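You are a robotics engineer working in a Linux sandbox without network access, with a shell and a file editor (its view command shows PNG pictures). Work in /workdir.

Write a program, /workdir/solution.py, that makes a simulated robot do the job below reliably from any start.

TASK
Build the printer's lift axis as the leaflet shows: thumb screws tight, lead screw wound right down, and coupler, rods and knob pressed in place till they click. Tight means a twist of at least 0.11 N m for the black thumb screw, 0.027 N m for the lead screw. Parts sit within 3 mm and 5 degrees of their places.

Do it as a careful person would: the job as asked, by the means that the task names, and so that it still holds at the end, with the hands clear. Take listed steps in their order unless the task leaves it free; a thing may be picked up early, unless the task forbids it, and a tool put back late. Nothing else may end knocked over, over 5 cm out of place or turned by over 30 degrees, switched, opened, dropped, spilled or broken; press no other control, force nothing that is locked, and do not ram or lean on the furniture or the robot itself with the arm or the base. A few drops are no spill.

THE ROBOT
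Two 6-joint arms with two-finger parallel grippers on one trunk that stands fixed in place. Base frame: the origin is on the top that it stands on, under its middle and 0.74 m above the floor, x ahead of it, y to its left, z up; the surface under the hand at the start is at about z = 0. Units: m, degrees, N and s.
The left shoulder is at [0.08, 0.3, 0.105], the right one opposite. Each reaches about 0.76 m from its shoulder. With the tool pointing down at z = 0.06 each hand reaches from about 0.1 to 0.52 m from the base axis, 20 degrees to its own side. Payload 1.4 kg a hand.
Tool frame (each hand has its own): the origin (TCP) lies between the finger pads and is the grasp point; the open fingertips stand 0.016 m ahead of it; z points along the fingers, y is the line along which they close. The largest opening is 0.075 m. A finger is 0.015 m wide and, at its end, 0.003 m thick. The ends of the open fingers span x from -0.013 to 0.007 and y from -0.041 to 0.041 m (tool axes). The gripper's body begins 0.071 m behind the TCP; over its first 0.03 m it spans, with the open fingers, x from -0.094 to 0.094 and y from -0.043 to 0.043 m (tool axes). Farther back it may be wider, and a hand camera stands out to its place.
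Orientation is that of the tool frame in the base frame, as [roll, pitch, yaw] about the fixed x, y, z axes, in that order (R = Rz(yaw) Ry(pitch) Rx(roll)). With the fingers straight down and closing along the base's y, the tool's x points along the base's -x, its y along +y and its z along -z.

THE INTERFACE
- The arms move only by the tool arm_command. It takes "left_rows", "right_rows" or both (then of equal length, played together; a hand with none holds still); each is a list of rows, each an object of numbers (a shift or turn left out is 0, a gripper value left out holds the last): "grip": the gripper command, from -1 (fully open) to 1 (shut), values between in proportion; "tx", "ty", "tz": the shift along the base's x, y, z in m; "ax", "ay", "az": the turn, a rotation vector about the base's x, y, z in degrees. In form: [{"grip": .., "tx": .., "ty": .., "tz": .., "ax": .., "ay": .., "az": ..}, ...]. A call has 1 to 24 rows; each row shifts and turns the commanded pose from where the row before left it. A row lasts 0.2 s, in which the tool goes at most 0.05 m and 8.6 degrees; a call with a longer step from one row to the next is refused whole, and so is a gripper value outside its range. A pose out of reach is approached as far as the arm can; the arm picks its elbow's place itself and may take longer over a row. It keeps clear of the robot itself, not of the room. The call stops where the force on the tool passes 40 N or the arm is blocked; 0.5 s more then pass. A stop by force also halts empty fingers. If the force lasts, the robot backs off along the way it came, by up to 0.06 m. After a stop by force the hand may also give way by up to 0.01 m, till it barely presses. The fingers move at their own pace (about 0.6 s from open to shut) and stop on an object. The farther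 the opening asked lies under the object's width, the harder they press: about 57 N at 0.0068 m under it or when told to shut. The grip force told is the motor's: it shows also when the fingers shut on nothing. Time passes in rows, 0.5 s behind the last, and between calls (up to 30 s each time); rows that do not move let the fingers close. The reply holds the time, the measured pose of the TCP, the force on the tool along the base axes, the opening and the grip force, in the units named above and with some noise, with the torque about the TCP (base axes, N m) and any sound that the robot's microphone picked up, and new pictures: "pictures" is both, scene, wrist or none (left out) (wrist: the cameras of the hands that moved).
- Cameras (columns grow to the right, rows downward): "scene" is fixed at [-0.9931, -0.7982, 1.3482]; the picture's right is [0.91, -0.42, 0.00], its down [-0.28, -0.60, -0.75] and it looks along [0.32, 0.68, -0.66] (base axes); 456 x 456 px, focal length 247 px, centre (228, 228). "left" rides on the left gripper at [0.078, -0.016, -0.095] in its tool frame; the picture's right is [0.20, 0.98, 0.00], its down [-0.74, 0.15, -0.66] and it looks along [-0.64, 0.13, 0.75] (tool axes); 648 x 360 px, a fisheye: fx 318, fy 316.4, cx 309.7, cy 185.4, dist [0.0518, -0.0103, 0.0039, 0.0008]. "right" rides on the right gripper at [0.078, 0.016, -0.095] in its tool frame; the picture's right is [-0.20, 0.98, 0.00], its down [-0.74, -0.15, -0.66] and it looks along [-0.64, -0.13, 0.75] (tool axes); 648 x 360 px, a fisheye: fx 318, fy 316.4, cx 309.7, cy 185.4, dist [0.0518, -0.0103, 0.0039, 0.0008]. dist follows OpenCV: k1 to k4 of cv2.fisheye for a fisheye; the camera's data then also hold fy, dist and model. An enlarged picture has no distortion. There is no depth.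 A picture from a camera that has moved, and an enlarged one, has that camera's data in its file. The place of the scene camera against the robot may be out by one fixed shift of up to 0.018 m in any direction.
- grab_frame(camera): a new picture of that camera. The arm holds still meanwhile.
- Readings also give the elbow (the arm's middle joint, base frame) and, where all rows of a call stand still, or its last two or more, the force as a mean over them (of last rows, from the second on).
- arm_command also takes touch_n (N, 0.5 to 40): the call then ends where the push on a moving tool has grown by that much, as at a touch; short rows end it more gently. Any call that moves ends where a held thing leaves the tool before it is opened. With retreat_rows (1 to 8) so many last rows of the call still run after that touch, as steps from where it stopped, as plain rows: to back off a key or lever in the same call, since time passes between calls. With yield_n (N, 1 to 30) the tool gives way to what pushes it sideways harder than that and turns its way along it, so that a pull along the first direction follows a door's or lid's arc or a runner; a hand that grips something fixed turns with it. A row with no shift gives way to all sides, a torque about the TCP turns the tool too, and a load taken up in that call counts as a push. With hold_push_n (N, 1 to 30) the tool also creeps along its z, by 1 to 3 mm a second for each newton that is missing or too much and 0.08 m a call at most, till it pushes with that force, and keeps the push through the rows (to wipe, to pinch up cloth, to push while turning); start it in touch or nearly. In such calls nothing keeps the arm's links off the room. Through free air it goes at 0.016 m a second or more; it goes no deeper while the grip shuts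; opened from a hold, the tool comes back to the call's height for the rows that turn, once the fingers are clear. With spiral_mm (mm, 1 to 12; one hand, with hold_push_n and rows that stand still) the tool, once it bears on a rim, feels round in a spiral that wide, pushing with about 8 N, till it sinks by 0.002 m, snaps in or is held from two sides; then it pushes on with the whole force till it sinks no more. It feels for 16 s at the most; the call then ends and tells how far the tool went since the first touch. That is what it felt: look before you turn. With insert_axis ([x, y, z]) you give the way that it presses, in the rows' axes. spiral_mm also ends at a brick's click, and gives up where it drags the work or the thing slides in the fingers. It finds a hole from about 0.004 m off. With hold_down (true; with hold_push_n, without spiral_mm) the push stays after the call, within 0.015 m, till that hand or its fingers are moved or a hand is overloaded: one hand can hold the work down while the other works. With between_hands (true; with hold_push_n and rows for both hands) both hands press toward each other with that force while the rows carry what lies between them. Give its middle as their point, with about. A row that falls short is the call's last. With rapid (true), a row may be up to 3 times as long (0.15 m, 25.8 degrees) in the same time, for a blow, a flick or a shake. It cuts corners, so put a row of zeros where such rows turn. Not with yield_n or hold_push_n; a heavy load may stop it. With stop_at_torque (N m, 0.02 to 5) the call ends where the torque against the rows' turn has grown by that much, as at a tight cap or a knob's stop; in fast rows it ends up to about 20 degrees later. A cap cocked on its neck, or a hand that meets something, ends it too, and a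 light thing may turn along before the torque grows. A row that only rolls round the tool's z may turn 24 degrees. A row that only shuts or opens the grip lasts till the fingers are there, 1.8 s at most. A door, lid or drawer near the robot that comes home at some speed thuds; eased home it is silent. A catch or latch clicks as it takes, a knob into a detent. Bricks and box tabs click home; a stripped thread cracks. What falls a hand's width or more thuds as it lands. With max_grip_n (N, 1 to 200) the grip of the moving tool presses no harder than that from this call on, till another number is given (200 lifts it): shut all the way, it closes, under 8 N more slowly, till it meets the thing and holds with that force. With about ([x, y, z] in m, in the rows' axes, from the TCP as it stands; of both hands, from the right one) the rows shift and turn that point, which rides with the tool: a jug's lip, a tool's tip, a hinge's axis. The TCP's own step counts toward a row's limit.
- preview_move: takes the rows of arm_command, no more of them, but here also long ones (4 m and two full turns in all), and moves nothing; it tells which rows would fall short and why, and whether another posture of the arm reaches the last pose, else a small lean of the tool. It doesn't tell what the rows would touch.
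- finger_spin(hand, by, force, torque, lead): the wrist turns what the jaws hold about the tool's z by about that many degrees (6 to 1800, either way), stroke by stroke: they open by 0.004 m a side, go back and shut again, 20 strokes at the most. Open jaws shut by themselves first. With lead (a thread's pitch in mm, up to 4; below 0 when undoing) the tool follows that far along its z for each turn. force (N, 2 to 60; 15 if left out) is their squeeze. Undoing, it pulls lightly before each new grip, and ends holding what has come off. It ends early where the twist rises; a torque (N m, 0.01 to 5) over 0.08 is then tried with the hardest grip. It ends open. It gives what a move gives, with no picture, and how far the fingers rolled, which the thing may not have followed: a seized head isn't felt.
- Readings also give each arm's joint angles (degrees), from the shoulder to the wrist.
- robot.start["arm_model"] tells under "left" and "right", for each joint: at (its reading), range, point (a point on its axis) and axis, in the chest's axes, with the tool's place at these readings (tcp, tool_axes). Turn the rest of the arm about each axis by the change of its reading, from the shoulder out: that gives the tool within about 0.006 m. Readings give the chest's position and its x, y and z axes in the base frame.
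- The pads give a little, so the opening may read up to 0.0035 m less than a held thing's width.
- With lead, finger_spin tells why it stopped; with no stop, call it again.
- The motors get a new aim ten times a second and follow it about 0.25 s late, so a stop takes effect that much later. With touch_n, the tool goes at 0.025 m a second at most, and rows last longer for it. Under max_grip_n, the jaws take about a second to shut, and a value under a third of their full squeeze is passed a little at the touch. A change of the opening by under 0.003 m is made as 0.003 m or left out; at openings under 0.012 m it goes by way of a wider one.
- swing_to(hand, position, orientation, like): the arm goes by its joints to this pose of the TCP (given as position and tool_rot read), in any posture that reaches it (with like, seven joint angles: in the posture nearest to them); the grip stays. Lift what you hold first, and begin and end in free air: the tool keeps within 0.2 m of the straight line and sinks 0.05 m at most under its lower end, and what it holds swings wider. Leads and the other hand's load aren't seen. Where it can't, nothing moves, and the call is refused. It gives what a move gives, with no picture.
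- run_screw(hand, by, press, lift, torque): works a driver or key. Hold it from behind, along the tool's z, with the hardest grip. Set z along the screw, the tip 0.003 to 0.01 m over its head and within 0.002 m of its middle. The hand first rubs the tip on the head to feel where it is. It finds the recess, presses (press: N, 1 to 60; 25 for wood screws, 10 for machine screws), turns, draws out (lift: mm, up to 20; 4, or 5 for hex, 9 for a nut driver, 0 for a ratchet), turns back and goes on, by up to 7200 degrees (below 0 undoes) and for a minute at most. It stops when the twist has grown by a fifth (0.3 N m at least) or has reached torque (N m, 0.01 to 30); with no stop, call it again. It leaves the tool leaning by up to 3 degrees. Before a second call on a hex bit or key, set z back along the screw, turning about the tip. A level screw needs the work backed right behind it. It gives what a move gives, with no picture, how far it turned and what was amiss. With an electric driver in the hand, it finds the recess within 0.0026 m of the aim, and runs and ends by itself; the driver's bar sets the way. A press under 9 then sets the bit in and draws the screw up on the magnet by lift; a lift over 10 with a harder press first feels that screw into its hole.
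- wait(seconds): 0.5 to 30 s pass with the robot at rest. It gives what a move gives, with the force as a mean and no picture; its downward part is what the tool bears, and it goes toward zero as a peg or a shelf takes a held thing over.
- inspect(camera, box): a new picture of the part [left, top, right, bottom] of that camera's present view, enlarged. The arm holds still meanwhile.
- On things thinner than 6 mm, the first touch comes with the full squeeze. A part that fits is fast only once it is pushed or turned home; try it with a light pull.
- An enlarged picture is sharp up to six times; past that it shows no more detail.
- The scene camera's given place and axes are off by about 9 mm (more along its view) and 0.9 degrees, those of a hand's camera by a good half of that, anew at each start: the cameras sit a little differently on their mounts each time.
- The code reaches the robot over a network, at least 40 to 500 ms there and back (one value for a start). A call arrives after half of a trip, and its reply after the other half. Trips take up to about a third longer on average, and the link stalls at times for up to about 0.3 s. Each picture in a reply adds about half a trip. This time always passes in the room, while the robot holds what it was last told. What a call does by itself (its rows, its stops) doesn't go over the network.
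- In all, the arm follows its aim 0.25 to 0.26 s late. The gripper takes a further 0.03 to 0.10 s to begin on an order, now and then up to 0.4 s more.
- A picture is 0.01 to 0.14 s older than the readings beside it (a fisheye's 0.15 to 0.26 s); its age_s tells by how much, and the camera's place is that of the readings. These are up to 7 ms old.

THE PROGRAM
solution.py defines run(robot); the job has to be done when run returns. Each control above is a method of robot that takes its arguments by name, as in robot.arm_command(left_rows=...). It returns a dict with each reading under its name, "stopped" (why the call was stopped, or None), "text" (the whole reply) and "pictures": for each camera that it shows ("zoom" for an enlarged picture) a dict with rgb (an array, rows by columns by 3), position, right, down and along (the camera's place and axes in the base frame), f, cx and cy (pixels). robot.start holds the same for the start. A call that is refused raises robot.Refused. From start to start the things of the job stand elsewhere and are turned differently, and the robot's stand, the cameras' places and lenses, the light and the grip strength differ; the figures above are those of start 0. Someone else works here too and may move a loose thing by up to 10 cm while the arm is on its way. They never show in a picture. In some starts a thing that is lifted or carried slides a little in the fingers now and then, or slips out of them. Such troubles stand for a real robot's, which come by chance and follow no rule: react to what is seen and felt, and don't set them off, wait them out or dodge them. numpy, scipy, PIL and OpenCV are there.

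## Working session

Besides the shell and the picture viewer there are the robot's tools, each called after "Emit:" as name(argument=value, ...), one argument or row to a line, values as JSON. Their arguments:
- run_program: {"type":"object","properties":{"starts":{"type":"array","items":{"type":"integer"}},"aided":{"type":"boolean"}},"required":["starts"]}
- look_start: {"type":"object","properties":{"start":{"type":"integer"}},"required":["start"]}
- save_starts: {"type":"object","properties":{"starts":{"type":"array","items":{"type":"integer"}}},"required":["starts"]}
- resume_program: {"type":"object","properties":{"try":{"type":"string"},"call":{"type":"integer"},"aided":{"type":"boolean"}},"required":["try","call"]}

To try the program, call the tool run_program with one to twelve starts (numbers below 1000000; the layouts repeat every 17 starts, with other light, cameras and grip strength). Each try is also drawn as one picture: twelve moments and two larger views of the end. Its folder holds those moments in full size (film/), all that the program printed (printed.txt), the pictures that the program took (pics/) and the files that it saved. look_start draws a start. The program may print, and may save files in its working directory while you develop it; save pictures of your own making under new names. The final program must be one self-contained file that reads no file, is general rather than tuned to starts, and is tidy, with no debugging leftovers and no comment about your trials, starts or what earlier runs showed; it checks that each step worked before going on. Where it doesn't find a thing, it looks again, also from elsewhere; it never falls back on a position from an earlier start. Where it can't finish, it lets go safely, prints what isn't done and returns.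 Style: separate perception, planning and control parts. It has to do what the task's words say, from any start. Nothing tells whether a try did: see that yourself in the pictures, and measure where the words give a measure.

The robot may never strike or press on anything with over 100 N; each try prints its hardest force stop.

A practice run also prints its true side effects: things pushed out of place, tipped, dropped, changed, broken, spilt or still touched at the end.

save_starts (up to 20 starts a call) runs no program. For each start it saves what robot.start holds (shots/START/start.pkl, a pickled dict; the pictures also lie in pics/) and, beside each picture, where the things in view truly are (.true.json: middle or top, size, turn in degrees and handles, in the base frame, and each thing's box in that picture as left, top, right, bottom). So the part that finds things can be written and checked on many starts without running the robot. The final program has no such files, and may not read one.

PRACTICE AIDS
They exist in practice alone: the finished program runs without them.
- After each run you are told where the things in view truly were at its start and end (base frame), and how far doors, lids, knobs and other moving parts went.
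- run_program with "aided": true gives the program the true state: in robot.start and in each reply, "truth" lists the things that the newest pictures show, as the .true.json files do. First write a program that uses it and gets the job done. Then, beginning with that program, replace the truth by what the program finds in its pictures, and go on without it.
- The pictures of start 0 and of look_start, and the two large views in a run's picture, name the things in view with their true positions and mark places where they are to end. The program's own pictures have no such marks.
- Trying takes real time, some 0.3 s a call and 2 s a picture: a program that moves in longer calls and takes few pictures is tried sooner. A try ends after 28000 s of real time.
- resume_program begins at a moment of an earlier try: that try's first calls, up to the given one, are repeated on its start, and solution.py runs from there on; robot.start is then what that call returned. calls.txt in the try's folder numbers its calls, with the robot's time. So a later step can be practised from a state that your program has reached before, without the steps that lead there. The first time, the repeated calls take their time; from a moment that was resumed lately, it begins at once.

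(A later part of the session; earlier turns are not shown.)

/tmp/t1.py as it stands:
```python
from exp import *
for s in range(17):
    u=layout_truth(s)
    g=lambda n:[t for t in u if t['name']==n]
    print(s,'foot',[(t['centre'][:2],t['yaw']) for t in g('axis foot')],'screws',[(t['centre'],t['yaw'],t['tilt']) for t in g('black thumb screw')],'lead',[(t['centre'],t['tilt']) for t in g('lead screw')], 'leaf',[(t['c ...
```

```bash
cd /workdir/dev; cat src/j_job.py; cat src/b_tparts.py
```

```text
# ======================================================================================
# The job
# ======================================================================================

TRIES = 14
MISHAPS = (Setback, ArithmeticError, AttributeError, LookupError, TypeError, ValueError)


class Job:
    """The steps of the leaflet, each checked and tried again after a setback."""

    def __init__(self, robot):
        self.belief = Belief()
        self.link = Link(robot, self.belief)
        self.eyes, self.planner = Eyes(self.link, self.belief), Planner(self.link, self.belief)
        self.hands = Hands(self.link, self.belief, self.eyes, self.planner)
        self.finder = Finder(self.hands)
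        self.cameras, self.clicked, self.lost = [], set(), []
        self.steps = [('survey the table', self.finder.survey), ('catch what rolls from the stand', self.catch_rolling),
                      ('find the loose parts', self.finder.take_stock), ('catch what rolls', self.catch_rolling),
                      ('turn the foot into reach', self.ready_foot)]
        for name in SEATS:
            self.steps.append((f'fit the {name}', self.fit, name))
            if name == 'screw 2':
                self.steps += [('run screw 1 in', self.tighten, 'screw 1', 1), ('tighten screw 2', self.tighten, 'screw 2', 3),
                               ('tighten screw 1', self.tighten, 'screw 1', 3)]
            if name == 'bushing 2':
                self.steps.append(('seat the bushings', self.seat_bushings, 'bushing 1', 'bushing 2'))
            if name == 'lead screw':
                self.steps.append(('wind the lead screw down', self.wind_down, name))

    def run(self):
        try:
            while self.steps:
                TRACE('step', title=self.steps[0][0], job=self)
                self.persist(*self.steps[0][1:])
                self.steps.pop(0)
            print('The lift axis is built.')
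        except MISHAPS as mishap:
            print(f'Stopped, as {mishap}. Not done:', ', '.join(step[0] for step in self.steps))
        self.withdraw()

    # ---- Setbacks

    def persist(self, action, *arguments):
        mishap, self.belief.unlucky = None, {hand: [] for hand in HANDS}
        for attempt in range(TRIES):
            try:
                if mishap:
                    self.recover(mishap, attempt)
                return action(*arguments)
            except MISHAPS as new:
                mishap = new
                TRACE('mishap', error=new)
                for hand in HANDS:
                    self.belief.unlucky[hand].append(self.belief.true_joints(hand))
        raise mishap

    def recover(self, mishap, attempt):
        """Finds what has been dropped or moved, and sets a part down whose grasp does not serve."""
        for hand in HANDS:
            self.hands.arms[hand].find_aim()
            name = self.hands.dropped(hand)
            if name:
                self.note_fall(name)
                self.hands.open_to(hand, self.hands.hold[hand].width + SPARE_TO_LEAVE)
        for hand in HANDS:
            self.free_long_part(hand)
        if isinstance(mishap, Missing):
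            self.lost.append(mishap.name)
        while self.lost:
            self.finder.refind(self.lost[0])
            self.lost = [name for name in self.lost if name != self.lost[0]]
        if isinstance(mishap, BadGrasp) or attempt % 3 == 0:
            for hand in HANDS:
                self.set_down(hand)

    def free_long_part(self, hand):
        """A long part may slide far without leaving the fingers; if it has slid into a hole, it is let go there."""
        name = self.belief.held_by(hand)
        if name and is_long(name):
            self.hands.review(hand, name)
            seat = self.planner.hole_under(name)
            TRACE('review', name=name, pinch=apply(inverse(self.belief.local[name]), PINCH), tilt=180 - lean_of(self.belief.local[name]), at=self.belief.pose(name)[:3, 3], hole=seat and seat.parent)
            if seat:
                Fitting(self.hands, hand, name, seat, in_place=True).release()

    def note_fall(self, name):
        """A part that slips out right above its seat is first looked for there."""
        self.lost.append(name)
        if name in SEATS:
            seat, pose = SEATS[name], self.belief.relative('foot', name)[0]
            if norm((pose - seat.pose)[:2, 3]) < 0.006:
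                self.belief.put(name, 'foot', moved(seat.pose, seat.rest * Z), spread([0.7, 0.7, 2], 1))

    def set_down(self, hand):
        name = self.belief.held_by(hand)
        if name:
            seat = self.planner.boldly(self.planner.refuge, hand, name, self.hands.hold[hand])
            if seat is None:
                raise Setback(f'there is no place to set the {name} down')
            self.put(hand, name, seat)

    def withdraw(self):
        """Empties the hands and takes them clear of the work."""
        for action, hand in itertools.product((self.set_down, self.hands.park), HANDS):
            try:
                self.hands.arms[hand].find_aim()
                self.hands.dropped(hand)
                action(hand)
            except MISHAPS as mishap:
                print(f'The {hand} hand is not clear, as {mishap}.')

    # ---- Steps

    def catch_rolling(self):
        """Brings the parts that roll to rest, first the one that is farthest from the shoulders."""
        if self.finder.rolling and self.finder.shots:
            self.finder.map_clutter()
        away = {name: min(norm(self.belief.pose(name)[:3, 3] - shoulder(hand)) for hand in HANDS) for name in self.finder.rolling}
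        for name in sorted(away, key=away.get, reverse=True):
            self.persist(self.bring_to_rest, name)

    def bring_to_rest(self, name):
        if self.belief.parent[name] in HANDS:
            return self.set_down(self.belief.parent[name])
        self.finder.anticipate(name)
        move = self.planner.boldly(self.planner.removal, name)
        TRACE('move', name=name, hand=move and move.hand, cost=move and move.cost, at=self.belief.pose(name)[:3, 3], relay=move and move.seat.pose[:3, 3].round(3).tolist())
        if move:
            self.hands.take(name, move)
            self.put(move.hand, name, move.seat)

    def ready_foot(self):
        """Shifts and turns the foot a little where the hands could not reach all seats."""
        hand = self.belief.parent['foot']
        if hand in HANDS:
            self.set_down(hand)
        if not self.finder.sight('foot'):
            raise Missing('foot')
        for hand in HANDS:
            self.finder.calibrate(hand, 8)
        site, takes = self.planner.foot_site(), self.planner.takes('foot', self.belief.pose('foot'), hold_of('foot'))
        move = site is not None and self.planner.direct('foot', takes, Seat(site, parent='base'))
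        TRACE('site', site=site is not None and (site[:2, 3].round(3), round(yaw_of(site))), move=move and move.cost)
        if move:
            self.hands.take('foot', move)
            self.put(move.hand, 'foot', move.seat)
            if not self.finder.sight('foot'):
                raise Missing('foot')

    def fit(self, name):
        seat = SEATS[name]
        if name not in self.belief.local:
            raise Missing(name)
        if not self.sits(name):
            self.clicked.discard(name)
            self.put(self.fetch(name), name, seat)
            self.check(name)
        if seat.push and name not in self.clicked:
            self.work_on(name)
            self.check(name)
            if name not in self.clicked:
                raise Setback(f'the {name} does not click')

    def sits(self, name):
        """Whether a part lies on its seat as it should before it is pressed or wound."""
        if self.belief.parent[name] != 'foot':
            return False
        off, angle = self.planner.misfit(name)
        loose = name not in self.clicked and SEATS[name].rest > 0
        return norm(off[:2]) < 0.003 + 0.004 * loose and -0.004 < off[2] < 0.003 + SEATS[name].rest * loose and angle < 4 + 3 * loose

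    def check(self, name):
        seen = (kind_of(name) == 'bushing' and self.has_sunk(name) or self.eyes.track(self.cameras, name, SEATED_DOUBTS)
                or self.finder.sight(name, SEATED_DOUBTS))
        TRACE('check', name=name, seen=seen, off=self.planner.misfit(name)[0] * 1e3, angle=self.planner.misfit(name)[1])
        if not seen:
            raise Missing(name)
        if name == 'coupler' and name not in self.clicked:
            self.finder.tell_ends(name)
        if not self.sits(name):
            raise Setback(f'the {name} does not sit in its place')

    def has_sunk(self, name):
        """Whether a part is seen right down in its seat."""
        before = self.belief.snapshot()
        self.belief.put(name, 'foot', SEATS[name].pose, spread(0.8, [1, 1, 0.01]))
        if self.eyes.track(self.cameras, name, SEATED_DOUBTS[:1]):
            return True
        self.belief.go_back(before)
        return False

    def fetch(self, name):
        """Gets a part into a hand that can bring it to its seat; gives that hand."""
        for _ in range(4):
            if self.belief.parent[name] in HANDS:
                return self.belief.parent[name]
            self.finder.anticipate(name)
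            move = self.planner.boldly(self.planner.handier, name)
            part, move = (name, move) if move else self.planner.clearing(name) or (name, None)
            if move is None:
                self.belief.shyness = {part: gap / 2 for part, gap in self.belief.shyness.items()}
                for near in (name, 'foot'):
                    self.finder.thin_clutter(self.finder.look_over(self.belief.pose(near)[:3, 3] * [1, 1, 0]))
                raise Missing(name)
            TRACE('move', name=part, hand=move.hand, cost=move.cost, tilt=180 - lean_of(move.grasp), pinch=apply(move.grasp, PINCH), relay=move.seat is not SEATS[name] and move.seat.pose[:3, 3].round(3).tolist())
            neighbours = self.planner.neighbours(part, self.belief.pose(part))
            self.hands.take(part, move)
            if move.seat is not SEATS[name]:
                self.put(move.hand, part, move.seat)
                self.mind(other for other in neighbours if other != name)
        raise Setback(f'the {name} does not come into a good grasp')

    def mind(self, names):
        """Sees to those of some parts that may have been set rolling."""
        for name in names:
            if can_roll(name, self.belief.pose(name)):
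                self.finder.refind(name)
        self.catch_rolling()

    def put(self, hand, name, seat):
        fitting = Fitting(self.hands, hand, name, seat)
        fitting.arrive()
        fitting.lower()
        self.finish(fitting)

    def work_on(self, name):
        """Takes hold of a part on its seat, to press or stir it."""
        move = self.planner.boldly(self.planner.pressing, name, SEATS[name])
        if move is None:
            raise Setback(f'no hand can take hold of the {name}')
        TRACE('pressing', name=name, hand=move.hand, cost=move.cost, tilt=180 - lean_of(move.grasp), pinch=apply(move.grasp, PINCH))
        self.hands.grasp(name, move)
        self.finish(Fitting(self.hands, move.hand, name, SEATS[name], in_place=True), stir=not SEATS[name].push)

    def finish(self, fitting, stir=False):
        try:
            if stir:
                fitting.stir()
            if fitting.seat.push:
                fitting.press()
        finally:
            if fitting.seat.push and fitting.clicked():
                self.clicked.add(fitting.name)
            self.cameras = fitting.cameras
            fitting.release()

    def tighten(self, name, stops):
        self.fit(name)
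        with Winding(self.hands, name) as winding:
            winding.till_stopped(stops)
        self.cameras = winding.cameras
        self.belief.loosen(name, spread([0.1, 0.1, 1.5], 0.1))
        self.check(name)
        if winding.height() > 0.003:
            raise Setback(f'the {name} has stopped short of the strap')

    def seat_bushings(self, *names):
        """A bushing that has come to lie on the rim of its hole drops in when the carriage is stirred."""
        for _ in range(3):
            for name in names:
                self.fit(name)
            if all(self.planner.misfit(name)[0][2] < 0.003 for name in names):
                return
            self.work_on('carriage')
            for name in names:
                self.check(name)
        raise Setback('a bushing does not drop into the carriage')

    def wind_down(self, name):
        self.fit(name)
        allowed = 0.003 if self.planner.misfit(name)[0][2] < 0.003 else 0.0012
        with Winding(self.hands, name) as winding:
            winding.till_slipping()
        if not self.finder.gauge(name, winding.cameras[::-1]):
            raise Setback(f'the thread of the {name} is not to be seen')
        if winding.height() > allowed:
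            raise Setback(f'the {name} has stopped short of its place')
        self.belief.put(name, 'foot', SEATS[name].pose, spread(0.3, 0.1))


def run(robot):
    Job(robot).run()


def bar(colour, z0, z1, holes=()):
    return Solid(octagon(116, 34, 8), z0, z1, colour, holes=holes, bevel=0.7)


POST_Y, ROD_X = 31.0, 42.0
RIPPLE, THREAD_END = 2 * MM, 94.5 * MM
SHAPES = {
    'foot': [Solid(octagon(150, 86, 6), 2, 8, 'dark', bevel=0.7),
             Solid(octagon(116, 54.2, 8), 8, 28, 'teal', bevel=0.7,
                   holes=[octagon(42.7, 42.7, 3.5), disc(10.1, ROD_X), disc(10.1, -ROD_X)]),
             *(Solid(disc(14, 0, y), 8, 45.4, 'teal', holes=[disc(5.6, 0, y)], bevel=0.7) for y in (POST_Y, -POST_Y))],
    'motor': [Solid(octagon(42, 42, 4), 0, 8.5, 'alloy'), Solid(octagon(41.8, 41.8, 6), 8.5, 29.6, 'dark'),
              Solid(octagon(42, 42, 4), 29.6, 38, 'alloy',
                    holes=[disc(3, x, y) for x in (-15.5, 15.5) for y in (-15.5, 15.5)]),
              Solid(disc(22.3), 38, 40, 'alloy'), Solid(disc(5), 40, 60, 'steel')],
    'strap': [Solid(octagon(78, 34, 7), 0, 8.2, 'orange', bevel=0.7,
                    holes=[disc(22.4), disc(5.2, POST_Y), disc(5.2, -POST_Y)])],
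    'screw': [Solid(disc(4.8), 0, 16, 'steel'), Solid(disc(9.8), 16, 21, 'dark'), Solid(disc(16.4), 21, 32, 'dark')],
    'coupler': [Solid(disc(19), 0, 25, 'blue', bevel=0.8, holes=[disc(8.8)], under=[disc(5.6)])],
    'rod': [Solid(disc(10), 0, 159, 'steel', bevel=0.1), Solid(disc(10.05), 159, 167.8, 'dark', bevel=0.1),
            Solid(disc(9.95), 167.8, 168.8, 'steel', bevel=0.1), Solid(disc(7.6), 168.8, 170, 'steel', bevel=0.1)],
    'sleeve': [Solid(disc(20), 0, 60, 'white', holes=[disc(11.8)], under=[disc(11.8)])],
    'carriage': [bar('orange', 0, 16, [disc(14.9, ROD_X), disc(14.9, -ROD_X)]),
                 Solid(disc(21.5), 16, 20.2, 'gold', holes=[disc(10.3)])],
    'bushing': [Solid(disc(14.8), 0, 15, 'gold'), Solid(disc(21), 15, 24, 'gold', holes=[disc(11.7)])],
    'lead screw': [Solid(disc(8), 0, 135, 'steel')],
    'top block': [bar('teal', 0, 18), Solid(disc(22), 18, 19, 'steel', holes=[disc(8.5)])],
    'knob': [Solid(disc(25.2), 0, 17, 'red', under=[disc(9)])],
    'stand': [Solid(octagon(220, 42, 4), 0, 4.5, 'slate'),
              Solid(octagon(196, 25, 4), 4.5, 25.5, 'slate',
                    holes=[disc(11.5, 84), disc(11.5, 42), disc(9.3), disc(5.4, -42), disc(5.4, -84)])],
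}


def kind_of(name):
    return name.rstrip(' 12')


def shape_of(name):
    return SHAPES[kind_of(name)]


def bounds(solids):
    """Lowest and highest corner of the box round the solids."""
    corners = np.vstack([np.c_[s.outline, np.full(len(s.outline), z)] for s in solids for z in (s.z0, s.z1)])
    return corners.min(0), corners.max(0)


def middle_of(name):
    return sum(bounds(shape_of(name))) / 2


def corners_of(solids):
    return np.array(list(itertools.product(*np.array(bounds(solids)).T)))


class Block:
    """A box or an upright cylinder (in its own frame) that the arms keep clear of."""

    def __init__(self, pose, half, is_round=False):
        self.pose, self.half, self.is_round = pose, np.array(half, float), is_round
        self.extent = np.abs(pose[:3, :3]) @ self.half

    def distance(self, points):
        over = np.abs((points - self.pose[:3, 3]) @ self.pose[:3, :3])
        if self.is_round:
            over = np.c_[np.hypot(over[:, 0], over[:, 1]) - self.half[0], over[:, 2] - self.half[2]]
        else:
            over -= self.half
        return np.sqrt((np.maximum(over, 0) ** 2).sum(1)) + np.minimum(over.max(1), 0)


def blocks_of(name, pose):
    found = []
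    for solid in shape_of(name):
        low, high = bounds([solid])
        found.append(Block(pose @ shift(*(low + high) / 2), (high - low) / 2, solid.circle is not None))
    return found


def part_balls(name):
    """Balls (x, y, z, radius) that fill a part."""
    balls = []
    for solid in shape_of(name):
        low, high = bounds([solid])
        radius = float(np.clip((high - low).min() / 2, 0.004, 0.011))
        spans = [np.linspace(a + radius, b - radius, 1 + int((b - a) / radius / 2)) if b - a > 2.4 * radius
                 else [(a + b) / 2] for a, b in zip(low, high)]
        balls += [(*centre, radius) for centre in itertools.product(*spans)]
    return np.array(balls)


BARS = ('carriage', 'top block')
SYMMETRY = {'foot': 2, 'motor': 4, 'strap': 2, 'carriage': 2, 'top block': 2, 'stand': 2}


def symmetry_of(name):
    """How many turns about its upright axis leave a part the same; 0 for a round one."""
    return SYMMETRY.get(kind_of(name), 0)


def roughness_of(name):
    """How far a part's outline strays from its model; knurled ones stray more."""
    return (0.4 if kind_of(name) in ('screw', 'knob') else 0.2) * MM


def top_of(name):
    return bounds(shape_of(name))[1] * Z


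def is_long(name):
    return top_of(name)[2] > 0.1


def end_for_end(name):
    return shift(*top_of(name)) @ turn(Y, 180)


def main_solid(name):
    return max(shape_of(name), key=lambda solid: np.prod(np.subtract(*bounds([solid])[::-1])))


def heart_of(name):
    return sum(bounds([main_solid(name)])) / 2


def reach_of(name):
    return float(np.linalg.norm(corners_of(shape_of(name)) - heart_of(name), axis=1).max())


def is_lying(pose):
    return 30 < lean_of(pose) < 150


def can_roll(name, pose):
    return is_lying(pose) and not symmetry_of(name)


def is_upside_down(name, pose):
    """Whether a round part stands on its head."""
    return not symmetry_of(name) and lean_of(pose) > 150


def yaws_of(name, rest, step_):
    """Turns about the vertical, so many degrees apart, that tell a part's poses in one way of resting apart."""
    if is_lying(rest):
        return np.arange(0, 360, step_)
    return np.arange(0, 360 / symmetry_of(name), step_) if symmetry_of(name) else np.zeros(1)


TUMBLES = {'motor': [(Y, 90)], 'strap': [(X, 90)], 'carriage': [(X, 90), (Y, 180)], 'top block': [(X, 90), (Y, 180)]}


def laid_down(name, T):
    """A part turned as T is, with its lowest corner on the table and its heart over the origin."""
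    return moved(T, -np.r_[apply(T, heart_of(name))[:2], apply(T, corners_of(shape_of(name)))[:, 2].min()])


def stood_on_end(name):
    return laid_down(name, turn(Y, 90 * (name in BARS)))


def resting_poses(name):
    """The ways a part can rest on the table, as frames from the spot under its heart; upright first."""
    if symmetry_of(name):
        return [np.eye(4)] + [laid_down(name, turn(*tumble)) for tumble in TUMBLES.get(name, ())]
    profile = np.array([(side * s.circle[2], z) for s in shape_of(name) for side in (-1, 1) for z in (s.z0, s.z1)])
    hull, poses = ConvexHull(profile), []
    for (out, up, offset), (a, b) in zip(hull.equations, hull.simplices):
        if out > -1e-6 and norm(profile[a] - profile[b]) > max(0.008, 0.3 * -offset, 0.1 * np.ptp(profile[:, 1])):
            T = shift(z=-offset) @ turn(Y, np.degrees(np.arctan2(out, -up)))
            poses.append(moved(T, -apply(T, heart_of(name)) * [1, 1, 0]))
    return [T for T in sorted(poses, key=lean_of) if lean_of(T) < 150 or kind_of(name) != 'sleeve']
```

```bash
cd /workdir/dev; cat src/f_map.py; cat lib.py exp.py harness.py rs.sh fv.py t1.py
```

```text
def shades(view):
    """For each pixel of a wide picture, how much it looks like the table's wood and like each material."""
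    tones = view.tones(view.smooth)
    red, blue, light = np.moveaxis(tones, -1, 0)
    woody = step(0.085 - np.abs(red), 0.02) * step(0.1 - np.abs(blue), 0.025) * step(0.13 - blue + red, 0.025)
    light = light - np.percentile(light[woody >= min(0.5, woody.max())], 65)
    found = {colour: likeness(colour, tones) for colour in ('teal', 'blue', 'gold')}
    warm, redder = likeness('red', tones), step(blue + 0.2, 0.08)
    plain = np.clip(1 - warm - sum(found.values()), 0, 1)
    dark, neutral = step(-0.75 - light, 0.15), step(blue - red - 0.12, 0.03)
    return {**found, 'red': warm * redder, 'orange': warm * (1 - redder), 'wood': woody * step(light + 0.95, 0.12),
            'dark': plain * dark, 'white': plain * neutral * step(light + 0.45, 0.1), 'grey': plain * np.maximum(neutral, dark)}


class TableMap:
    """What several wide pictures agree on, over a grid on the table."""

    CELL = 0.0025

    def __init__(self, belief, shots, known):
        low, high = (-0.04, -0.62), (0.68, 0.62)
        self.shots, self.views, self.levels = shots, [], {}
        self.grid = np.stack(np.meshgrid(*(np.arange(a, b, self.CELL) for a, b in zip(low, high)), indexing='ij'), -1)
        for shot in shots:
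            to_camera = inverse(belief.camera_then(shot.hand, *shot.readings[shot.hand][:2])[0])
            maps = shades(shot.view)
            seen = self.open_pixels(belief, shot, to_camera, known)
            self.views.append((shot.view, to_camera, np.stack([255 * seen * m for m in (1, *maps.values())], -1).astype(np.uint8)))
        self.colours = list(maps)

    @staticmethod
    def open_pixels(belief, shot, to_camera, known):
        """The pixels of a shot that neither the robot nor a known part covers."""
        view, seen = shot.view, np.ones(shot.view.rgb.shape[:2], np.uint8)

        def cover(points):
            if (points[:, 2] > 0.01).all():
                ways = (points[:, None] + np.linspace(0, 1, 4)[:, None, None, None] * (points - points[:, None])).reshape(-1, 3)
                cv2.fillConvexPoly(seen, cv2.convexHull(np.rint(view.project(ways)).astype(np.int32)), 0)

        for hand in HANDS:
            frames = to_camera @ belief.camera_then(hand, *shot.readings[hand][:2])[1]
            for side, first in itertools.product((-1, 1), range(len(FINGER_SECTIONS) - 1)):
                cover(apply(frames[6], finger_corners(shot.readings[hand][2], side, FINGER_SECTIONS[first:first + 2])))
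            centres, radii = arm_balls(frames, hand_balls(hand))
            first = len(hand_balls(hand)) * (hand == shot.hand)
            for centre, radius in zip(centres[first:], radii[first:]):
                cover(centre + 1.25 * radius * BALL_POINTS)
        for name in known:
            for solid in shape_of(name):
                rim = solid.outline[::max(1, len(solid.outline) // 9)]
                cover(apply(to_camera @ belief.pose(name), [(*p, z) for p in rim for z in (solid.z0, solid.z1)]))
        return cv2.erode(seen, np.ones((5, 5), np.uint8)).astype(np.float32)

    def votes(self, points):
        """For points in the room: in how many pictures each is seen, and in how many it has each colour."""
        total = 0.0
        for view, to_camera, layers in self.views:
            local = apply(to_camera, points)
            pixels = np.rint(view.project(local)).astype(int)
            usable = view.holds(pixels, 1) & (local[..., 2] > 0.04)
            weight = usable * np.clip((0.75 - np.linalg.norm(local, axis=-1)) / 0.25, 0, 1)
            pixels *= usable[..., None]
            total = total + (weight / 255)[..., None].astype(np.float32) * layers[pixels[..., 1], pixels[..., 0]]
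        return total[..., 0], dict(zip(self.colours, np.moveaxis(total[..., 1:], -1, 0)))

    def level(self, height):
        height = round(height / 0.004) * 0.004
        if height not in self.levels:
            self.levels[height] = self.votes(np.dstack([self.grid, np.full(self.grid.shape[:2], height)]))
        return self.levels[height]

    def candidates(self, name, rests, least_merit):
        """Merits and poses of the places where a part may rest in one of some ways, best first."""
        main, best = main_solid(name), np.zeros(self.grid.shape[:2], np.float32)
        broad = [solid for solid in shape_of(name) if np.ptp(solid.outline[:, 0]) > 0.8 * np.ptp(main.outline[:, 0])]
        poses, choice = [], np.zeros(best.shape, int)
        for rest in rests:
            low, high = np.sort(apply(rest, np.outer([broad[0].z0, broad[-1].z1], Z))[:, 2])
            top = apply(rest, corners_of([main]))[:, 2].max() if symmetry_of(name) else 0.0 if is_lying(rest) else high
            height = max(top - 0.005, high - 0.005, (low + high) / 2)
            seen, votes = self.level(height)
            own = sum(votes[colour] for colour in LOOKS.get(kind_of(name), [main.colour])) / (seen + 0.3)
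            bare = np.minimum(1, (votes['wood'] + 0.2) / (0.4 * seen + 0.2))
            for yaw in yaws_of(name, rest, 7.5 if symmetry_of(name) else 22.5):
                inside, ring = self.stencil(name, turn(Z, yaw) @ rest, height)
                merit = cv2.filter2D(own, -1, inside - 0.7 * ring) + 0.6 * (cv2.filter2D(bare, -1, ring) - 1)
                choice[merit > best], best = len(poses), np.maximum(best, merit)
                poses.append(turn(Z, yaw) @ rest)
        peaks = np.argwhere((best > least_merit) & (best == cv2.dilate(best, np.ones((11, 11)))))
        found = [(float(best[i, j]), shift(*self.grid[i, j]) @ poses[choice[i, j]]) for i, j in peaks]
        return sorted(found, key=lambda candidate: -candidate[0])

    def stencil(self, name, pose, height):
        """Weights for the cells within a part's main body, and for a ring round the part."""
        cells = int((reach_of(name) + 0.01) / self.CELL)
        span = self.CELL * np.arange(-cells, cells + 1)
        points = np.array(list(itertools.product(span, span, [height])))
        blocks = blocks_of(name, pose)
        inside = np.min([block.distance(points) for block in blocks], 0) < -0.001
        gap = np.min([block.distance(np.c_[points[:, :2], np.full(len(points), block.pose[2, 3])]) for block in blocks], 0)
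        return [(mask / mask.sum()).reshape(len(span), -1).astype(np.float32) for mask in (inside, (gap > 0.003) & (gap < 0.009))]

    def ends(self):
        """Where the table ends to the right and to the left."""
        seen, votes = self.level(0.004)
        wood = (votes['wood'] > 0.3 * seen)[np.abs(self.grid[:, 0, 0] - 0.22) < 0.12]
        return self.grid[0, wood.mean(0) > 0.3, 1][[0, -1]]

    def heights(self):
        """How high things may stand on each cell: till a picture shows wood through the room above it; and how high they are hollow."""
        seen, votes = self.level(0.004)
        wood, (first, last) = votes['wood'] > 0.3 * seen, self.ends()
        within = (first + 0.025 < self.grid[..., 1]) & (self.grid[..., 1] < last - 0.025)
        standing = ((seen > 0.9) | (self.grid[..., 0] > 0.56)) & ~wood & within
        standing = cv2.morphologyEx(standing.astype(np.uint8), cv2.MORPH_OPEN, np.ones((3, 3))) > 0
        heights = 0.012 * standing
        for height in np.arange(0.012, 0.28, 0.01):
            count, colours = self.votes(np.c_[self.grid[standing], np.full(standing.sum(), height)])
            blind = (count < 0.5) & (self.grid[standing][:, 0] < 0.35)
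            standing[standing] = (colours['wood'] < np.maximum(0.7, 0.2 * count)) & ~blind
            heights[standing] = height + 0.01
        limits, hollows = self.leaflet_slopes(heights > 0)
        return np.minimum(cv2.morphologyEx(heights, cv2.MORPH_CLOSE, np.ones((5, 5))), limits), hollows

    def leaflet_slopes(self, covered):
        """The greatest height on each cell that the leaflets have, which lean back from their front edges,
        and the height up to which they are hollow at their open sides."""
        seen, votes = self.level(0.004)
        limits, hollows = np.full(covered.shape, np.inf), np.zeros(covered.shape)
        paper = cv2.morphologyEx(covered.astype(np.uint8), cv2.MORPH_OPEN, np.ones((31, 31)))
        count, labels = cv2.connectedComponents(paper)
        for label in range(1, count):
            sheet = labels == label
            if votes['white'][sheet].sum() > 0.4 * seen[sheet].sum():
                sheet = covered & (cv2.dilate(sheet.astype(np.uint8), np.ones((9, 41))) > 0)
                fronts = np.where(sheet, self.grid[..., 0], 9.0).min(0)
                behind = self.grid[..., 0] - cv2.erode(fronts, np.ones((21, 1)))[:, 0]
                limits[sheet] = np.maximum(0.02, 0.03 + 2.4 * behind)[sheet]
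                sides = sheet & (cv2.erode(cv2.dilate(sheet.astype(np.uint8), np.ones((1, 11))), np.ones((1, 81))) == 0)
                hollows[sides] = 1.96 * behind[sides] - 0.03
        return limits, hollows


LOOKS = {'motor': ['grey'], 'stand': ['grey'], 'carriage': ['orange', 'red', 'gold'], 'strap': ['orange', 'red']}
BALL_POINTS = unit([p for p in itertools.product((-1, 0, 1), repeat=3) if sum(map(abs, p)) in (1, 3)])


class BarMap:
    """Where several wide pictures agree on a thin bar, as a long part shows that has fallen."""

    HEADINGS = np.radians(np.arange(0, 180, 15))
    STEP = 0.006

    def __init__(self, belief, shots, clutter):
        self.blocks, self.views = clutter + belief.blocks(), []
        streaky = [name for name in belief.parts() if is_long(name) or name == 'stand']
        for shot in shots:
            camera = belief.camera_then(shot.hand, *shot.readings[shot.hand][:2])[0]
            seen = TableMap.open_pixels(belief, shot, inverse(camera), streaky) * self.clear_rays(shot.view, camera, clutter)
            self.views.append((shot.view, inverse(camera), seen, self.streaks(shot.view) * seen[..., None]))

    @staticmethod
    def clear_rays(view, camera, clutter):
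        """The pixels whose rays get past the gripper's body and the clutter to the table near by."""
        pixels = np.moveaxis(np.mgrid[3:view.width:6, 3:view.height:6], 0, -1)
        rays = view.rays(pixels) @ camera[:3, :3].T
        lengths = (camera[2, 3] - 0.01) / np.maximum(-rays[..., 2:], 0.01)
        points = camera[:3, 3] + np.linspace(0.3, 1, 30)[:, None, None, None] * lengths * rays
        clear = (gaps(points, 0.0, clutter) > 0.008).all(0) & (lengths[..., 0] < 0.65) & (pixels[..., 1] < 0.88 * view.height)
        return cv2.resize(clear.T.astype(np.float32), (view.width, view.height))

    def streaks(self, view):
        """For each pixel and heading, how well slopes of light both ways run along it there."""
        light = np.log(view.smooth + 20).mean(-1)
        slopes = np.dstack([cv2.Sobel(light, -1, 1, 0), cv2.Sobel(light, -1, 0, 1)]) / 8
        slopes /= np.linalg.norm(slopes, axis=-1, keepdims=True) + 0.04
        along, across = (slopes @ np.float32([np.cos(a), np.sin(a)]) for a in (self.HEADINGS, self.HEADINGS + np.pi / 2))
        rising, falling, ragged = (cv2.GaussianBlur(np.maximum(part, 0), (0, 0), 3) for part in (across, -across, np.abs(along)))
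        return np.clip((np.minimum(rising, falling) - 0.8 * ragged) / 0.08, 0, 1)

    def votes(self, points, ways=None):
        """The share of the pictures that show a streak at some points, running these ways or any way."""
        total, count = 0.0, 0.5
        for view, to_camera, seen, streaks in self.views:
            local = apply(to_camera, points)
            pixels = view.project(local)
            weight = view.holds(pixels, 1) & (local[..., 2] > 0.04)
            column, row = np.moveaxis(np.rint(pixels).astype(int) * weight[..., None], -1, 0)
            if ways is None:
                found = streaks.max(-1)[row, column]
            else:
                run = view.project(apply(to_camera, points + 0.001 * ways)) - pixels
                found = streaks[row, column, np.rint(np.arctan2(run[..., 1], run[..., 0]) / self.HEADINGS[1]).astype(int) % 12]
                weight = weight * np.minimum(1, np.linalg.norm(run, axis=-1) / 0.7)
            total, count = total + weight * found, count + weight * seen[row, column]
        return total / np.maximum(count, 2.5)

    def slid(self, middles, ways, length):
        """Merits and middles of bars, each slid along its line to where it suits best.

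        The streak stops at both ends of a bar; one lies on the table, and the upper half does too or leans on something."""
        count, upward = round(length / self.STEP), ways * np.copysign(1, ways[:, 2:])
        points = middles[:, None] + self.STEP * np.arange(-count - 5, count + 6)[:, None] * upward[:, None]
        room, votes = gaps(points, 0.0, self.blocks), self.votes(points, ways[:, None])
        room, votes, points = (sliding_window_view(values, count + 11, 1) for values in (room, votes, points))
        within = np.where(room > 0.002, votes, -0.3)[..., 5:-5].mean(-1)
        beyond = np.maximum(votes[..., :4].mean(-1), votes[..., -4:].mean(-1))
        afloat = np.maximum(points[..., 2, 5] - 0.004, room[..., 5 + count // 2:-5].min(-1))
        merits = within - 0.8 * beyond - 30 * np.maximum(0, afloat - 0.008)
        return merits.max(1), points[np.arange(len(points)), merits.argmax(1)].mean(-1)

    def candidates(self, name):
        """Merits and poses of the likeliest places of a long part, best first."""
        rng, length, found = np.random.default_rng(0), top_of(name)[2], []
        grid = np.moveaxis(np.mgrid[0:0.62:0.005, -0.6:0.6:0.005, 0.005:0.11:0.005], 0, -1)
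        votes = self.votes(grid)
        spots = grid[(votes > 0.4) & (votes == maximum_filter(votes, 3))]
        spots = rng.permutation(spots[gaps(spots, 0.0, self.blocks) > 0.002])[:1500]
        apart = cdist(spots, spots)
        firsts, seconds = spots[rng.permutation(np.argwhere(np.triu((apart > 0.03) & (apart < length))))[:20000].T]
        ways = unit(seconds - firsts)
        merits, middles = self.slid((firsts + seconds) / 2, ways, length)
        while len(found) < 3 and merits.max(initial=0) > 0.2:
            middle, way = middles[merits.argmax()], ways[merits.argmax()]
            merits[np.linalg.norm(np.cross(middles - middle, way), axis=1) < 0.02] = 0
            for size in (0.003, 0.002, 0.001):
                tried = unit(way + 16 * size * rng.standard_normal((400, 3)))
                merit, slid = self.slid(middle + size * rng.standard_normal((400, 3)), tried, length)
                middle, way = slid[merit.argmax()], tried[merit.argmax()]
            pose = shift(*middle) @ turn(Z, heading(way)) @ turn(Y, np.degrees(np.arccos(way[2]))) @ shift(*-heart_of(name))
            found.append((merit.max(), pose))
            TRACE('bar', merit=merit.max(), middle=middle.round(3), way=way.round(2))
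        return sorted(found, key=lambda candidate: -candidate[0])
import glob as _g, os as _o, pickle, time, json, sys, resource, traceback
< truncated lines 238-274 >
...: s.say('SETTLE',[u['miss'].tolist() for u in s.settles],'dq',s.settles[-1]['dq'],'q',k['q'].round(),'F',k['F'])
            s.settles=[]
        elif what=='step':
            j=k['job'];s.link=j.link;s.say('STEP',k['title'],'cpu %.0f rss %d'%(time.process_time(),resource.getrusage(0).ru_maxrss/1e3),s.note(j))
            r=j.link.robot;j.link.robot=None;pickle.dump((j,s.calls),open('%04d.ck'%s.calls,'wb'));j.link.robot=r
        elif what=='mishap':
            e=k['error'];s.say('MISHAP',type(e).__name__,e,[f.name for f in traceback.extract_tb(e.__traceback__)][1:] if isinstance(e,Setback) else traceback.format_exc())
        elif what=='survey': pickle.dump(dict(shots=k['shots'],b=s.link.belief.__dict__,truth=s.seen),open('log.pkl','wb'))
        elif what=='fit':
            f=k['fit'];d=to_twist(inverse(k['guess'])@f.pose)*[1e3,1e3,1e3,57.3,57.3,57.3]
            s.say('fit#%d'%s.n,k['hand'],k['name'],'sup %.2f n %d surprise %.1f'%(f.support,f.samples,k['surprise']),'' if k['good'] else 'BAD',d.round(1))
            if s.keep:
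                v=k['view'];px=lambda T:v.project(apply(T,k['outline_at'](T).points))
                cv2.imwrite('fits/%d.jpg'%s.n,v.rgb[...,::-1],[cv2.IMWRITE_JPEG_QUALITY,97])
                pickle.dump(dict(name=k['name'],hand=k['hand'],guess=k['guess'],prior=k['prior'],pose=f.pose,info=f.information,sup=f.support,px=px(f.pose),px0=px(k['guess']),lens=(v.focal,v.centre,v.dist,v.table_tint),
                    around=[(n,inverse(s.link.belief.pose(camera_of(k['hand'])))@s.link.belief.pose(n)) for n in list(s.link.belief.local)+list(HANDS)],open={h:s.link.opening(h) for h in HANDS},cam=s.link.belief.pose(camera_of(k['hand'])),q=s.link.belief.reading[k['hand']],play=s.link.belief.play[k['hand']]),open('fits/%d.pkl'%s.n,'wb'))
            s.n+=1
        else: s.say(what,*['%s=%s'%(a,np.round(b,4) if isinstance(b,(np.ndarray,float)) else b) for a,b in k.items()])
TRACE=Tracer()
def rundir(n): return sorted(_g.glob('/workdir/runs/%s*'%n))[0]
def getfit(run,i):
    d=rundir(run);f=pickle.load(open(f'{d}/fits/{i}.pkl','rb'));rgb=cv2.imread(f'{d}/fits/{i}.jpg')[...,::-1];fo,c,dist,tint=f['lens']
    f['view']=View(dict(rgb=rgb,f=fo[0],fy=fo[1],cx=c[0]+.5,cy=c[1]+.5,dist=dist,model='fisheye' if dist is not None else ''),tint);return f
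def fit_around(f):
    others=[(shape_of(n),T) for n,T in f['around'] if n!=f['name'] and kind_of(n) in SHAPES and norm(T[:3,3]-f['pose'][:3,3])<0.2]
    return others,[(finger_bodies(f['open'][n]),T) for n,T in f['around'] if n in HANDS]
TRUE={'axis foot':'foot','lift motor':'motor','motor strap':'strap','black thumb screw':'screw','shaft coupler':'coupler','guide rod':'rod','stop sleeve':'sleeve','lift carriage':'carriage','brass bushing':'bushing','lead screw':'lead screw','top block':'top block','jog knob':'knob'}
"""dev helpers for aided experiments"""
from lib import *
class X_: pass
def setup(robot):
    TRACE.open();x=Job(robot);TRACE.link=x.link;TRACE.truth=robot.start.get('truth',[]);TRACE.seen.append(TRACE.truth);TRACE.note=note
    return x
def layout_truth(s):
    import glob;u=[]
    for f in sorted(glob.glob('/workdir/shots/%d/pics/*.true.json'%(s%17))):
        d=json.load(open(f));d=d if isinstance(d,list) else d.get('things',d)
        u+=[t for t in d if not any(t['name']==v['name'] and norm(np.subtract(t['centre'],v['centre']))<0.005 for v in u)]
    return u
def all_truth():
    u=[]
    for d in TRACE.seen[::-1]:
        for k in set(t['name'] for t in d):
            have=[v for v in u if v['name']==k];most=2 if k in('black thumb screw','guide rod','stop sleeve','brass bushing','leaflet') else 1
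            for t in d:
                if t['name']==k and sum(v['name']==k for v in u)<most and not any(norm(np.subtract(t['centre'],v['centre']))<0.02 for v in have): u.append(t)
    return u
def true_pose(t):
    k=TRUE[t['name']];T=on_table(*t['centre'][:2],t['yaw']+90*(k=='strap'),t['centre'][2])@turn(Y,t['tilt'])
    return T@shift(*-middle_of(k))
def from_truth(x,truth):
    b=x.belief;x.planner.clutter=[]
    for t in truth:
        if t['name'] in TRUE:
            k=TRUE[t['name']];n=k
            if k in('screw','rod','sleeve','bushing'): n=k+(' 2' if k+' 1' in b.local else ' 1')
            if k=='foot' and k in b.local: continue
            T=true_pose(t)
            if t['tilt']==0 and k not in('rod','lead screw','screw'): T[2,3]=0
            b.put(n,'base',T,resting_doubts(n,T)[0]*6)
        elif t['name']=='leaflet': x.planner.clutter.append(Block(on_table(*t['centre'][:2],t['yaw'],t['centre'][2]),np.array(t['size'])/2))
        else: x.planner.clutter.append(Block(on_table(*t['centre'][:2],t['yaw'],t['centre'][2]),np.array(t['size'])/2))
    if not any(t['name']=='leaflet' for t in truth): x.planner.clutter.append(Block(shift(0.6,0.3,0.13),(0.1,0.45,0.135)))
    L=b.pose('lead screw');b.put('stand','base',on_table(L[0,3],L[1,3],90),spread([2,2,0.2],[0.1,0.1,0.5]))
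def lift(x):
    for h in HANDS:
        a=x.arms[h];p=a.pose()[:3,3]
        a.glide(shift(p[0],p[1],0.14)@turn(Y,-3)@frame(a.pose()[:3,:3]),rest=0);a.glide(shift(p[0]-0.01,p[1],0.23)@turn(Y,-20)@frame(a.pose()[:3,:3]),pace=1,rest=0)
        a.glide(shift(min(p[0],0.26),p[1],0.23)@frame(a.pose()[:3,:3]),pace=1,rest=0)
def calibrate(x,h,n=7):
    b=x.belief;x.eyes.measure_fingers(h)
    F=b.pose('foot')[:3,3]+[0,0,0.02];sp=x.planner.space(h)
    P=viewing_poses(b.local[camera_of(h)],F,[0.2,0.26,0.32],[40,50,60,70,80],np.arange(0,360,10),[14],[-25,0,25]);q,g=sp.postures(P,6)
    ok=(g>=0.0299)&(P[:,2,3]>0.115)&(P[:,0,3]<0.33);q=q[ok];P=P[ok];w=np.array([1,1,1,1,1,0.6])
    first=np.argmax(P[:,2,3]-0.001*np.linalg.norm(q-x.arms[h].joints(),axis=1));ch=[first]
    while len(ch)<n: ch.append(np.argmax(cdist(q*w,q[ch]*w).min(1)))
    order=[ch.pop(0)]
    while ch: order.append(ch.pop(int(np.argmin(cdist(q[[order[-1]]],q[ch])[0]))))
    for k,i in enumerate(order):
        x.hands.travel(h,q[i],0.028)
        if k==0:
            v=x.eyes.wide(h);T=b.relative(camera_of(h),'foot')[0]
            m=(likeness('teal',v.tones(cv2.blur(v.smooth,(3,3))))>0.5).astype(np.uint8);_,lab,stt,cen=cv2.connectedComponentsWithStats(m)
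            c0=v.project(apply(T,[0,0,0.02]));j=1+np.argmax(stt[1:,4]/(100+np.linalg.norm(cen[1:]-c0,axis=1)))
            G=frame(Rotation.from_rotvec(np.cross(v.rays(c0),v.rays(cen[j]))).as_matrix())@T
            b.constrain(camera_of(h),'foot',G,np.linalg.inv(spread(6,10)))
        x.eyes.measure(h,'foot')
    report(x,h)
def report(x,h):
    b=x.belief;TRACE.say(h,'errors',b.errors[h].round(2).tolist(),'mount',b.local[camera_of(h)][:3,3].round(4),'sd',np.sqrt(np.diag(b.relative('base',h)[2])).round(4))
def truth_of(x,name):
    p=apply(x.belief.pose(name),middle_of(name));c=[t for t in TRACE.truth if TRUE.get(t['name'])==kind_of(name)]
    if not c: return None
    t=min(c,key=lambda t:norm(t['centre']-p));return (t['centre'],t['yaw'],t['tilt'],'est',p.round(4).tolist(),round(yaw_of(x.belief.pose(name)),1),round(lean_of(x.belief.pose(name)),1))
def snap(x,h,name,tag):
    b=x.belief;T=b.relative(camera_of(h),name)[0];c=corners_of(shape_of(name));v=x.eyes.close(h,apply(T,c+0.012*np.sign(c-middle_of(name))))
    if v is not None: cv2.imwrite(tag+'.jpg',v.rgb[::-1,::-1,::-1])

def save(x,name):
    r=x.link.robot;x.link.robot=None;pickle.dump((x,TRACE.calls),open(name+'.ck','wb'));x.link.robot=r;TRACE.say('CHECKPOINT',name,TRACE.calls)
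def restore(robot,run,name):
    TRACE.open();x,TRACE.calls=pickle.load(open(rundir(run)+'/'+name+'.ck','rb'));x.link.robot=robot;TRACE.note=note;TRACE.link=x.link;TRACE.truth=robot.start.get('truth',[])
    return patch(x)
def guarded(f):
    import traceback
    def run(robot):
        try: f(robot)
        except Exception: TRACE.say('CRASH',traceback.format_exc());print(traceback.format_exc()[-300:])
    return run
def steps(x,names):
    for n in names:
        for k in range(3):
            try:
                if n not in x.belief.local: raise Missing(n)
                h=x.belief.parent[n] if x.belief.parent[n] in HANDS else x.job.fetch(n);break
            except Missing as e: TRACE.say('MISSING',e);x.job.finder.search(n)
            except Setback as e: TRACE.say('SETBACK',e)
        else: raise Setback('gave up')
        save(x,'held '+n)
        x.job.put(h,n,SEATS[n]);TRACE.say('truth',n,truth_of(x,n),truth_of(x,'foot'))
        save(x,n)
def note(j):
    """true misfits of the parts on the foot (newest truth)"""
    tr=all_truth();F=[t for t in tr if t['name']=='axis foot'];out=[]
    if not F or 'foot' not in j.belief.local: return ''
    F=F[0];T=on_table(*F['centre'][:2],F['yaw'])
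    if abs(wrap(yaw_of(j.belief.pose('foot'))-F['yaw']))>90: T=T@turn(Z,180)
    for n in [n for n in SEATS if j.belief.parent.get(n)=='foot'][-2:]:
        p=apply(T@SEATS[n].pose,middle_of(n));c=[t for t in tr if TRUE.get(t['name'])==kind_of(n)]
        if c: t=min(c,key=lambda t:norm(t['centre']-p));out.append('%s %s/%d'%(n,((t['centre']-p)*1e3).round().astype(int).tolist(),t['tilt']))
    if len(j.steps)>1 and j.steps[0][0].startswith('turn the foot'): compare(j)
    return 'foot %s %d | '%(F['centre'][:2],F['yaw'])+' | '.join(out)
def compare(x):
    b=x.belief;tr=all_truth();out=[]
    for n in b.parts():
        p=apply(b.pose(n),middle_of(n));c=[t for t in tr if TRUE.get(t['name'])==kind_of(n)]
        if c: t=min(c,key=lambda t:norm(t['centre']-p));out.append('%s %s %d/%d'%(n,((p-t['centre'])*1e3).round().astype(int).tolist(),lean_of(b.pose(n)),t['tilt']))
    TRACE.say('COMPARE',' | '.join(out),'ABSENT',[n for n in SEATS if n not in b.local])
def ck(run,n=None):
    f=rundir(run)+'/%s.ck'%n if n else sorted(__import__('glob').glob(rundir(run)+'/*.ck'))[-1]
    x,_=pickle.load(open(f,'rb'));return patch(x)
def patch(x):
    if not hasattr(x.belief,'unlucky'): x.belief.unlucky={h:[] for h in HANDS}
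    if not isinstance(getattr(x.belief,'shyness',0),dict): x.belief.shyness={"robot's body":0.0,'other arm':0.0}
    if not hasattr(x.finder,'disturbed'): x.finder.disturbed=set()
    if not hasattr(x.belief,'trodden'): x.belief.trodden={h:[] for h in HANDS}
    x.planner.margins=MARGINS[0]
    if not hasattr(x.finder,'rolling'): x.finder.rolling={};x.finder.link=x.link;x.finder.shots=[]
    if not hasattr(x.finder,'glances'): x.finder.glances=[]
    for a in x.hands.arms.values():
        if not hasattr(a,'astray'): a.astray=False
    if not hasattr(x.finder,'table_ends'): x.finder.table_ends=(-9,9)
    return x
def start_number(): return int(__import__('os').getcwd().split('start')[-1].split('_')[0])
def slippery(seed,share=1.0):
    """dev: make the belief wrong as if the part had slid"""
    rng=np.random.default_rng(seed);take=Hands.take
    def bad(self,name,move):
        take(self,name,move)
        if name=='foot' or rng.uniform()>share: return
        b=self.belief;down=rng.uniform(2,12 if is_long(name) else 5.5)*MM;side=rng.uniform(-3,3)*MM;ang=rng.uniform(1,6)*rng.choice([-1,1])
        old=b.local[name];b.local[name]=shift(*PINCH)@shift(side,0,0)@turn(Y,ang)@shift(*-PINCH)@old@shift(z=down)
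        TRACE.say('FAKE SLIDE',name,'to find',(to_twist(inverse(b.local[name])@old)*[1e3,1e3,1e3,57.3,57.3,57.3]).round(1))
    Hands.take=bad
def dropping(seed,share=1.0,kinds=None,at=None,weak=0.5):
    """dev: loosen the grip for a moment during a carry, once for each part"""
    rng=np.random.default_rng(seed);travel=Hands.travel;done=set()
    def bad(self,hand,q,berth=0.018):
        name=self.belief.held_by(hand);arm=self.arms[hand]
        if name and name!='foot' and name not in done and (kinds is None or kind_of(name) in kinds):
            done.add(name);route=self.planner.space(hand).route(arm.joints(),q,berth)
            if rng.uniform()<share and route is not None:
                P=np.vstack([arm.joints(),route]);L=np.r_[0,np.cumsum(np.linalg.norm(np.diff(P,axis=0)*JOINT_SWEEP,axis=1))];s=L[-1]*(at or rng.uniform(0.1,0.95))
                k=np.searchsorted(L,s);mid=np.array([np.interp(s,L,j) for j in P.T])
                for p in [*P[1:k],mid]: arm.follow([p],0.6,rest=0)
                TRACE.say('FAKE DROP',name,'from',self.belief.pose(name)[:3,3].round(3),'foot',self.belief.pose('foot')[:2,3].round(3))
                if is_long(name) and rng.uniform()<weak: arm.grip(0.0,1);self.link.call('wait',seconds=1.0)
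                else: arm.grip(self.hold[hand].width+0.004,200)
                arm.grip(0.0,200)
                if arm.opening()<0.5*self.hold[hand].width: raise Setback('left the tool')
                for p in P[k:]: arm.follow([p],0.6,rest=0)
                return
        travel(self,hand,q,berth)
    Hands.travel=bad
import sys; sys.path.insert(0,'/workdir/dev')
from exp import *
@guarded
def run(robot):
    x=setup(robot);x.run();TRACE.say('END',note(x))
#!/bin/bash
# rs.sh RUN CK [hook code] : writes a resume script
cat > /workdir/solution.py <<EOF
import sys; sys.path.insert(0,'/workdir/dev')
from exp import *
import lib
@guarded
def run(robot):
    x=restore(robot,'$1','$2');${3:-pass}
    x.run();TRACE.say('END',note(x))
EOF
from lib import *
# python3 fv.py RUN cols size idx...  (-n: no overlay)
a=sys.argv[1:];plain='-n' in a
if plain: a.remove('-n')
run,cols,size=a[0],int(a[1]),int(a[2]);ims=[]
for i in a[3:]:
    f=getfit(run,i);im=f['view'].rgb.copy();k=size/max(im.shape[:2]);im=cv2.resize(im,None,fx=k,fy=k,interpolation=cv2.INTER_AREA)
    if not plain:
      for key,c in(('px0',(255,0,255)),('px',(0,255,0))):
        for p in f[key]:
            if np.abs(p).max()<5000: cv2.circle(im,tuple(int(round(((x+.5)*k-.5)*8)) for x in p),6,c,-1,cv2.LINE_AA,3)
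    im=np.ascontiguousarray(im[::-1,::-1]);cv2.putText(im,'%s %s %.2f'%(i,f['name'],f['sup']),(3,14),0,0.5,(255,255,0),1);ims.append(im)
show(ims,cols,None,False)
from exp import *
import glob,re
def fits(run,name,good=True):
    out=[]
    for l in open(rundir(run)+'/log.txt'):
        m=re.search(r'fit#(\d+) (\w+) (.*?) sup ([\d.]+) n (\d+)',l)
        if m and m[3]==name and ('BAD' not in l or not good): out.append((int(m[1]),float(m[4]),int(m[5])))
    return out
def rect(f,z,w,h,k=5):
    xs,ys=np.meshgrid(np.arange(-w,w,1/k),np.arange(-h,h,1/k));P=np.stack([xs*MM,ys*MM,np.full(xs.shape,z*MM)],-1)
    return f['view'].sample(f['view'].project(apply(f['pose'],P))).clip(0,255).astype(np.uint8)
if __name__=='__main__':
    ims=[]
    for run in ('060_start125','060_start122','060_start124'):
        F=fits(run,'top block');print(run,F[:8])
        f=getfit(run,F[1][0]);ims.append(cv2.resize(rect(f,19,20,20,10),(400,400)))
    for run in ('060_start125','060_start122','060_start124'):
        F=fits(run,'knob');print(run,F[:8])
        f=getfit(run,F[1][0]);ims.append(rect(f,17,20,20,10))
    for i in (312,332,346):
        f=getfit('060_start120',i);print(i,f['name'],inverse(f['pose'])[:3,3])
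        if f['name']=='top block': ims.append(cv2.resize(rect(f,18,60,60,4),(400,400)))
    show(ims,3,flip=False)
```

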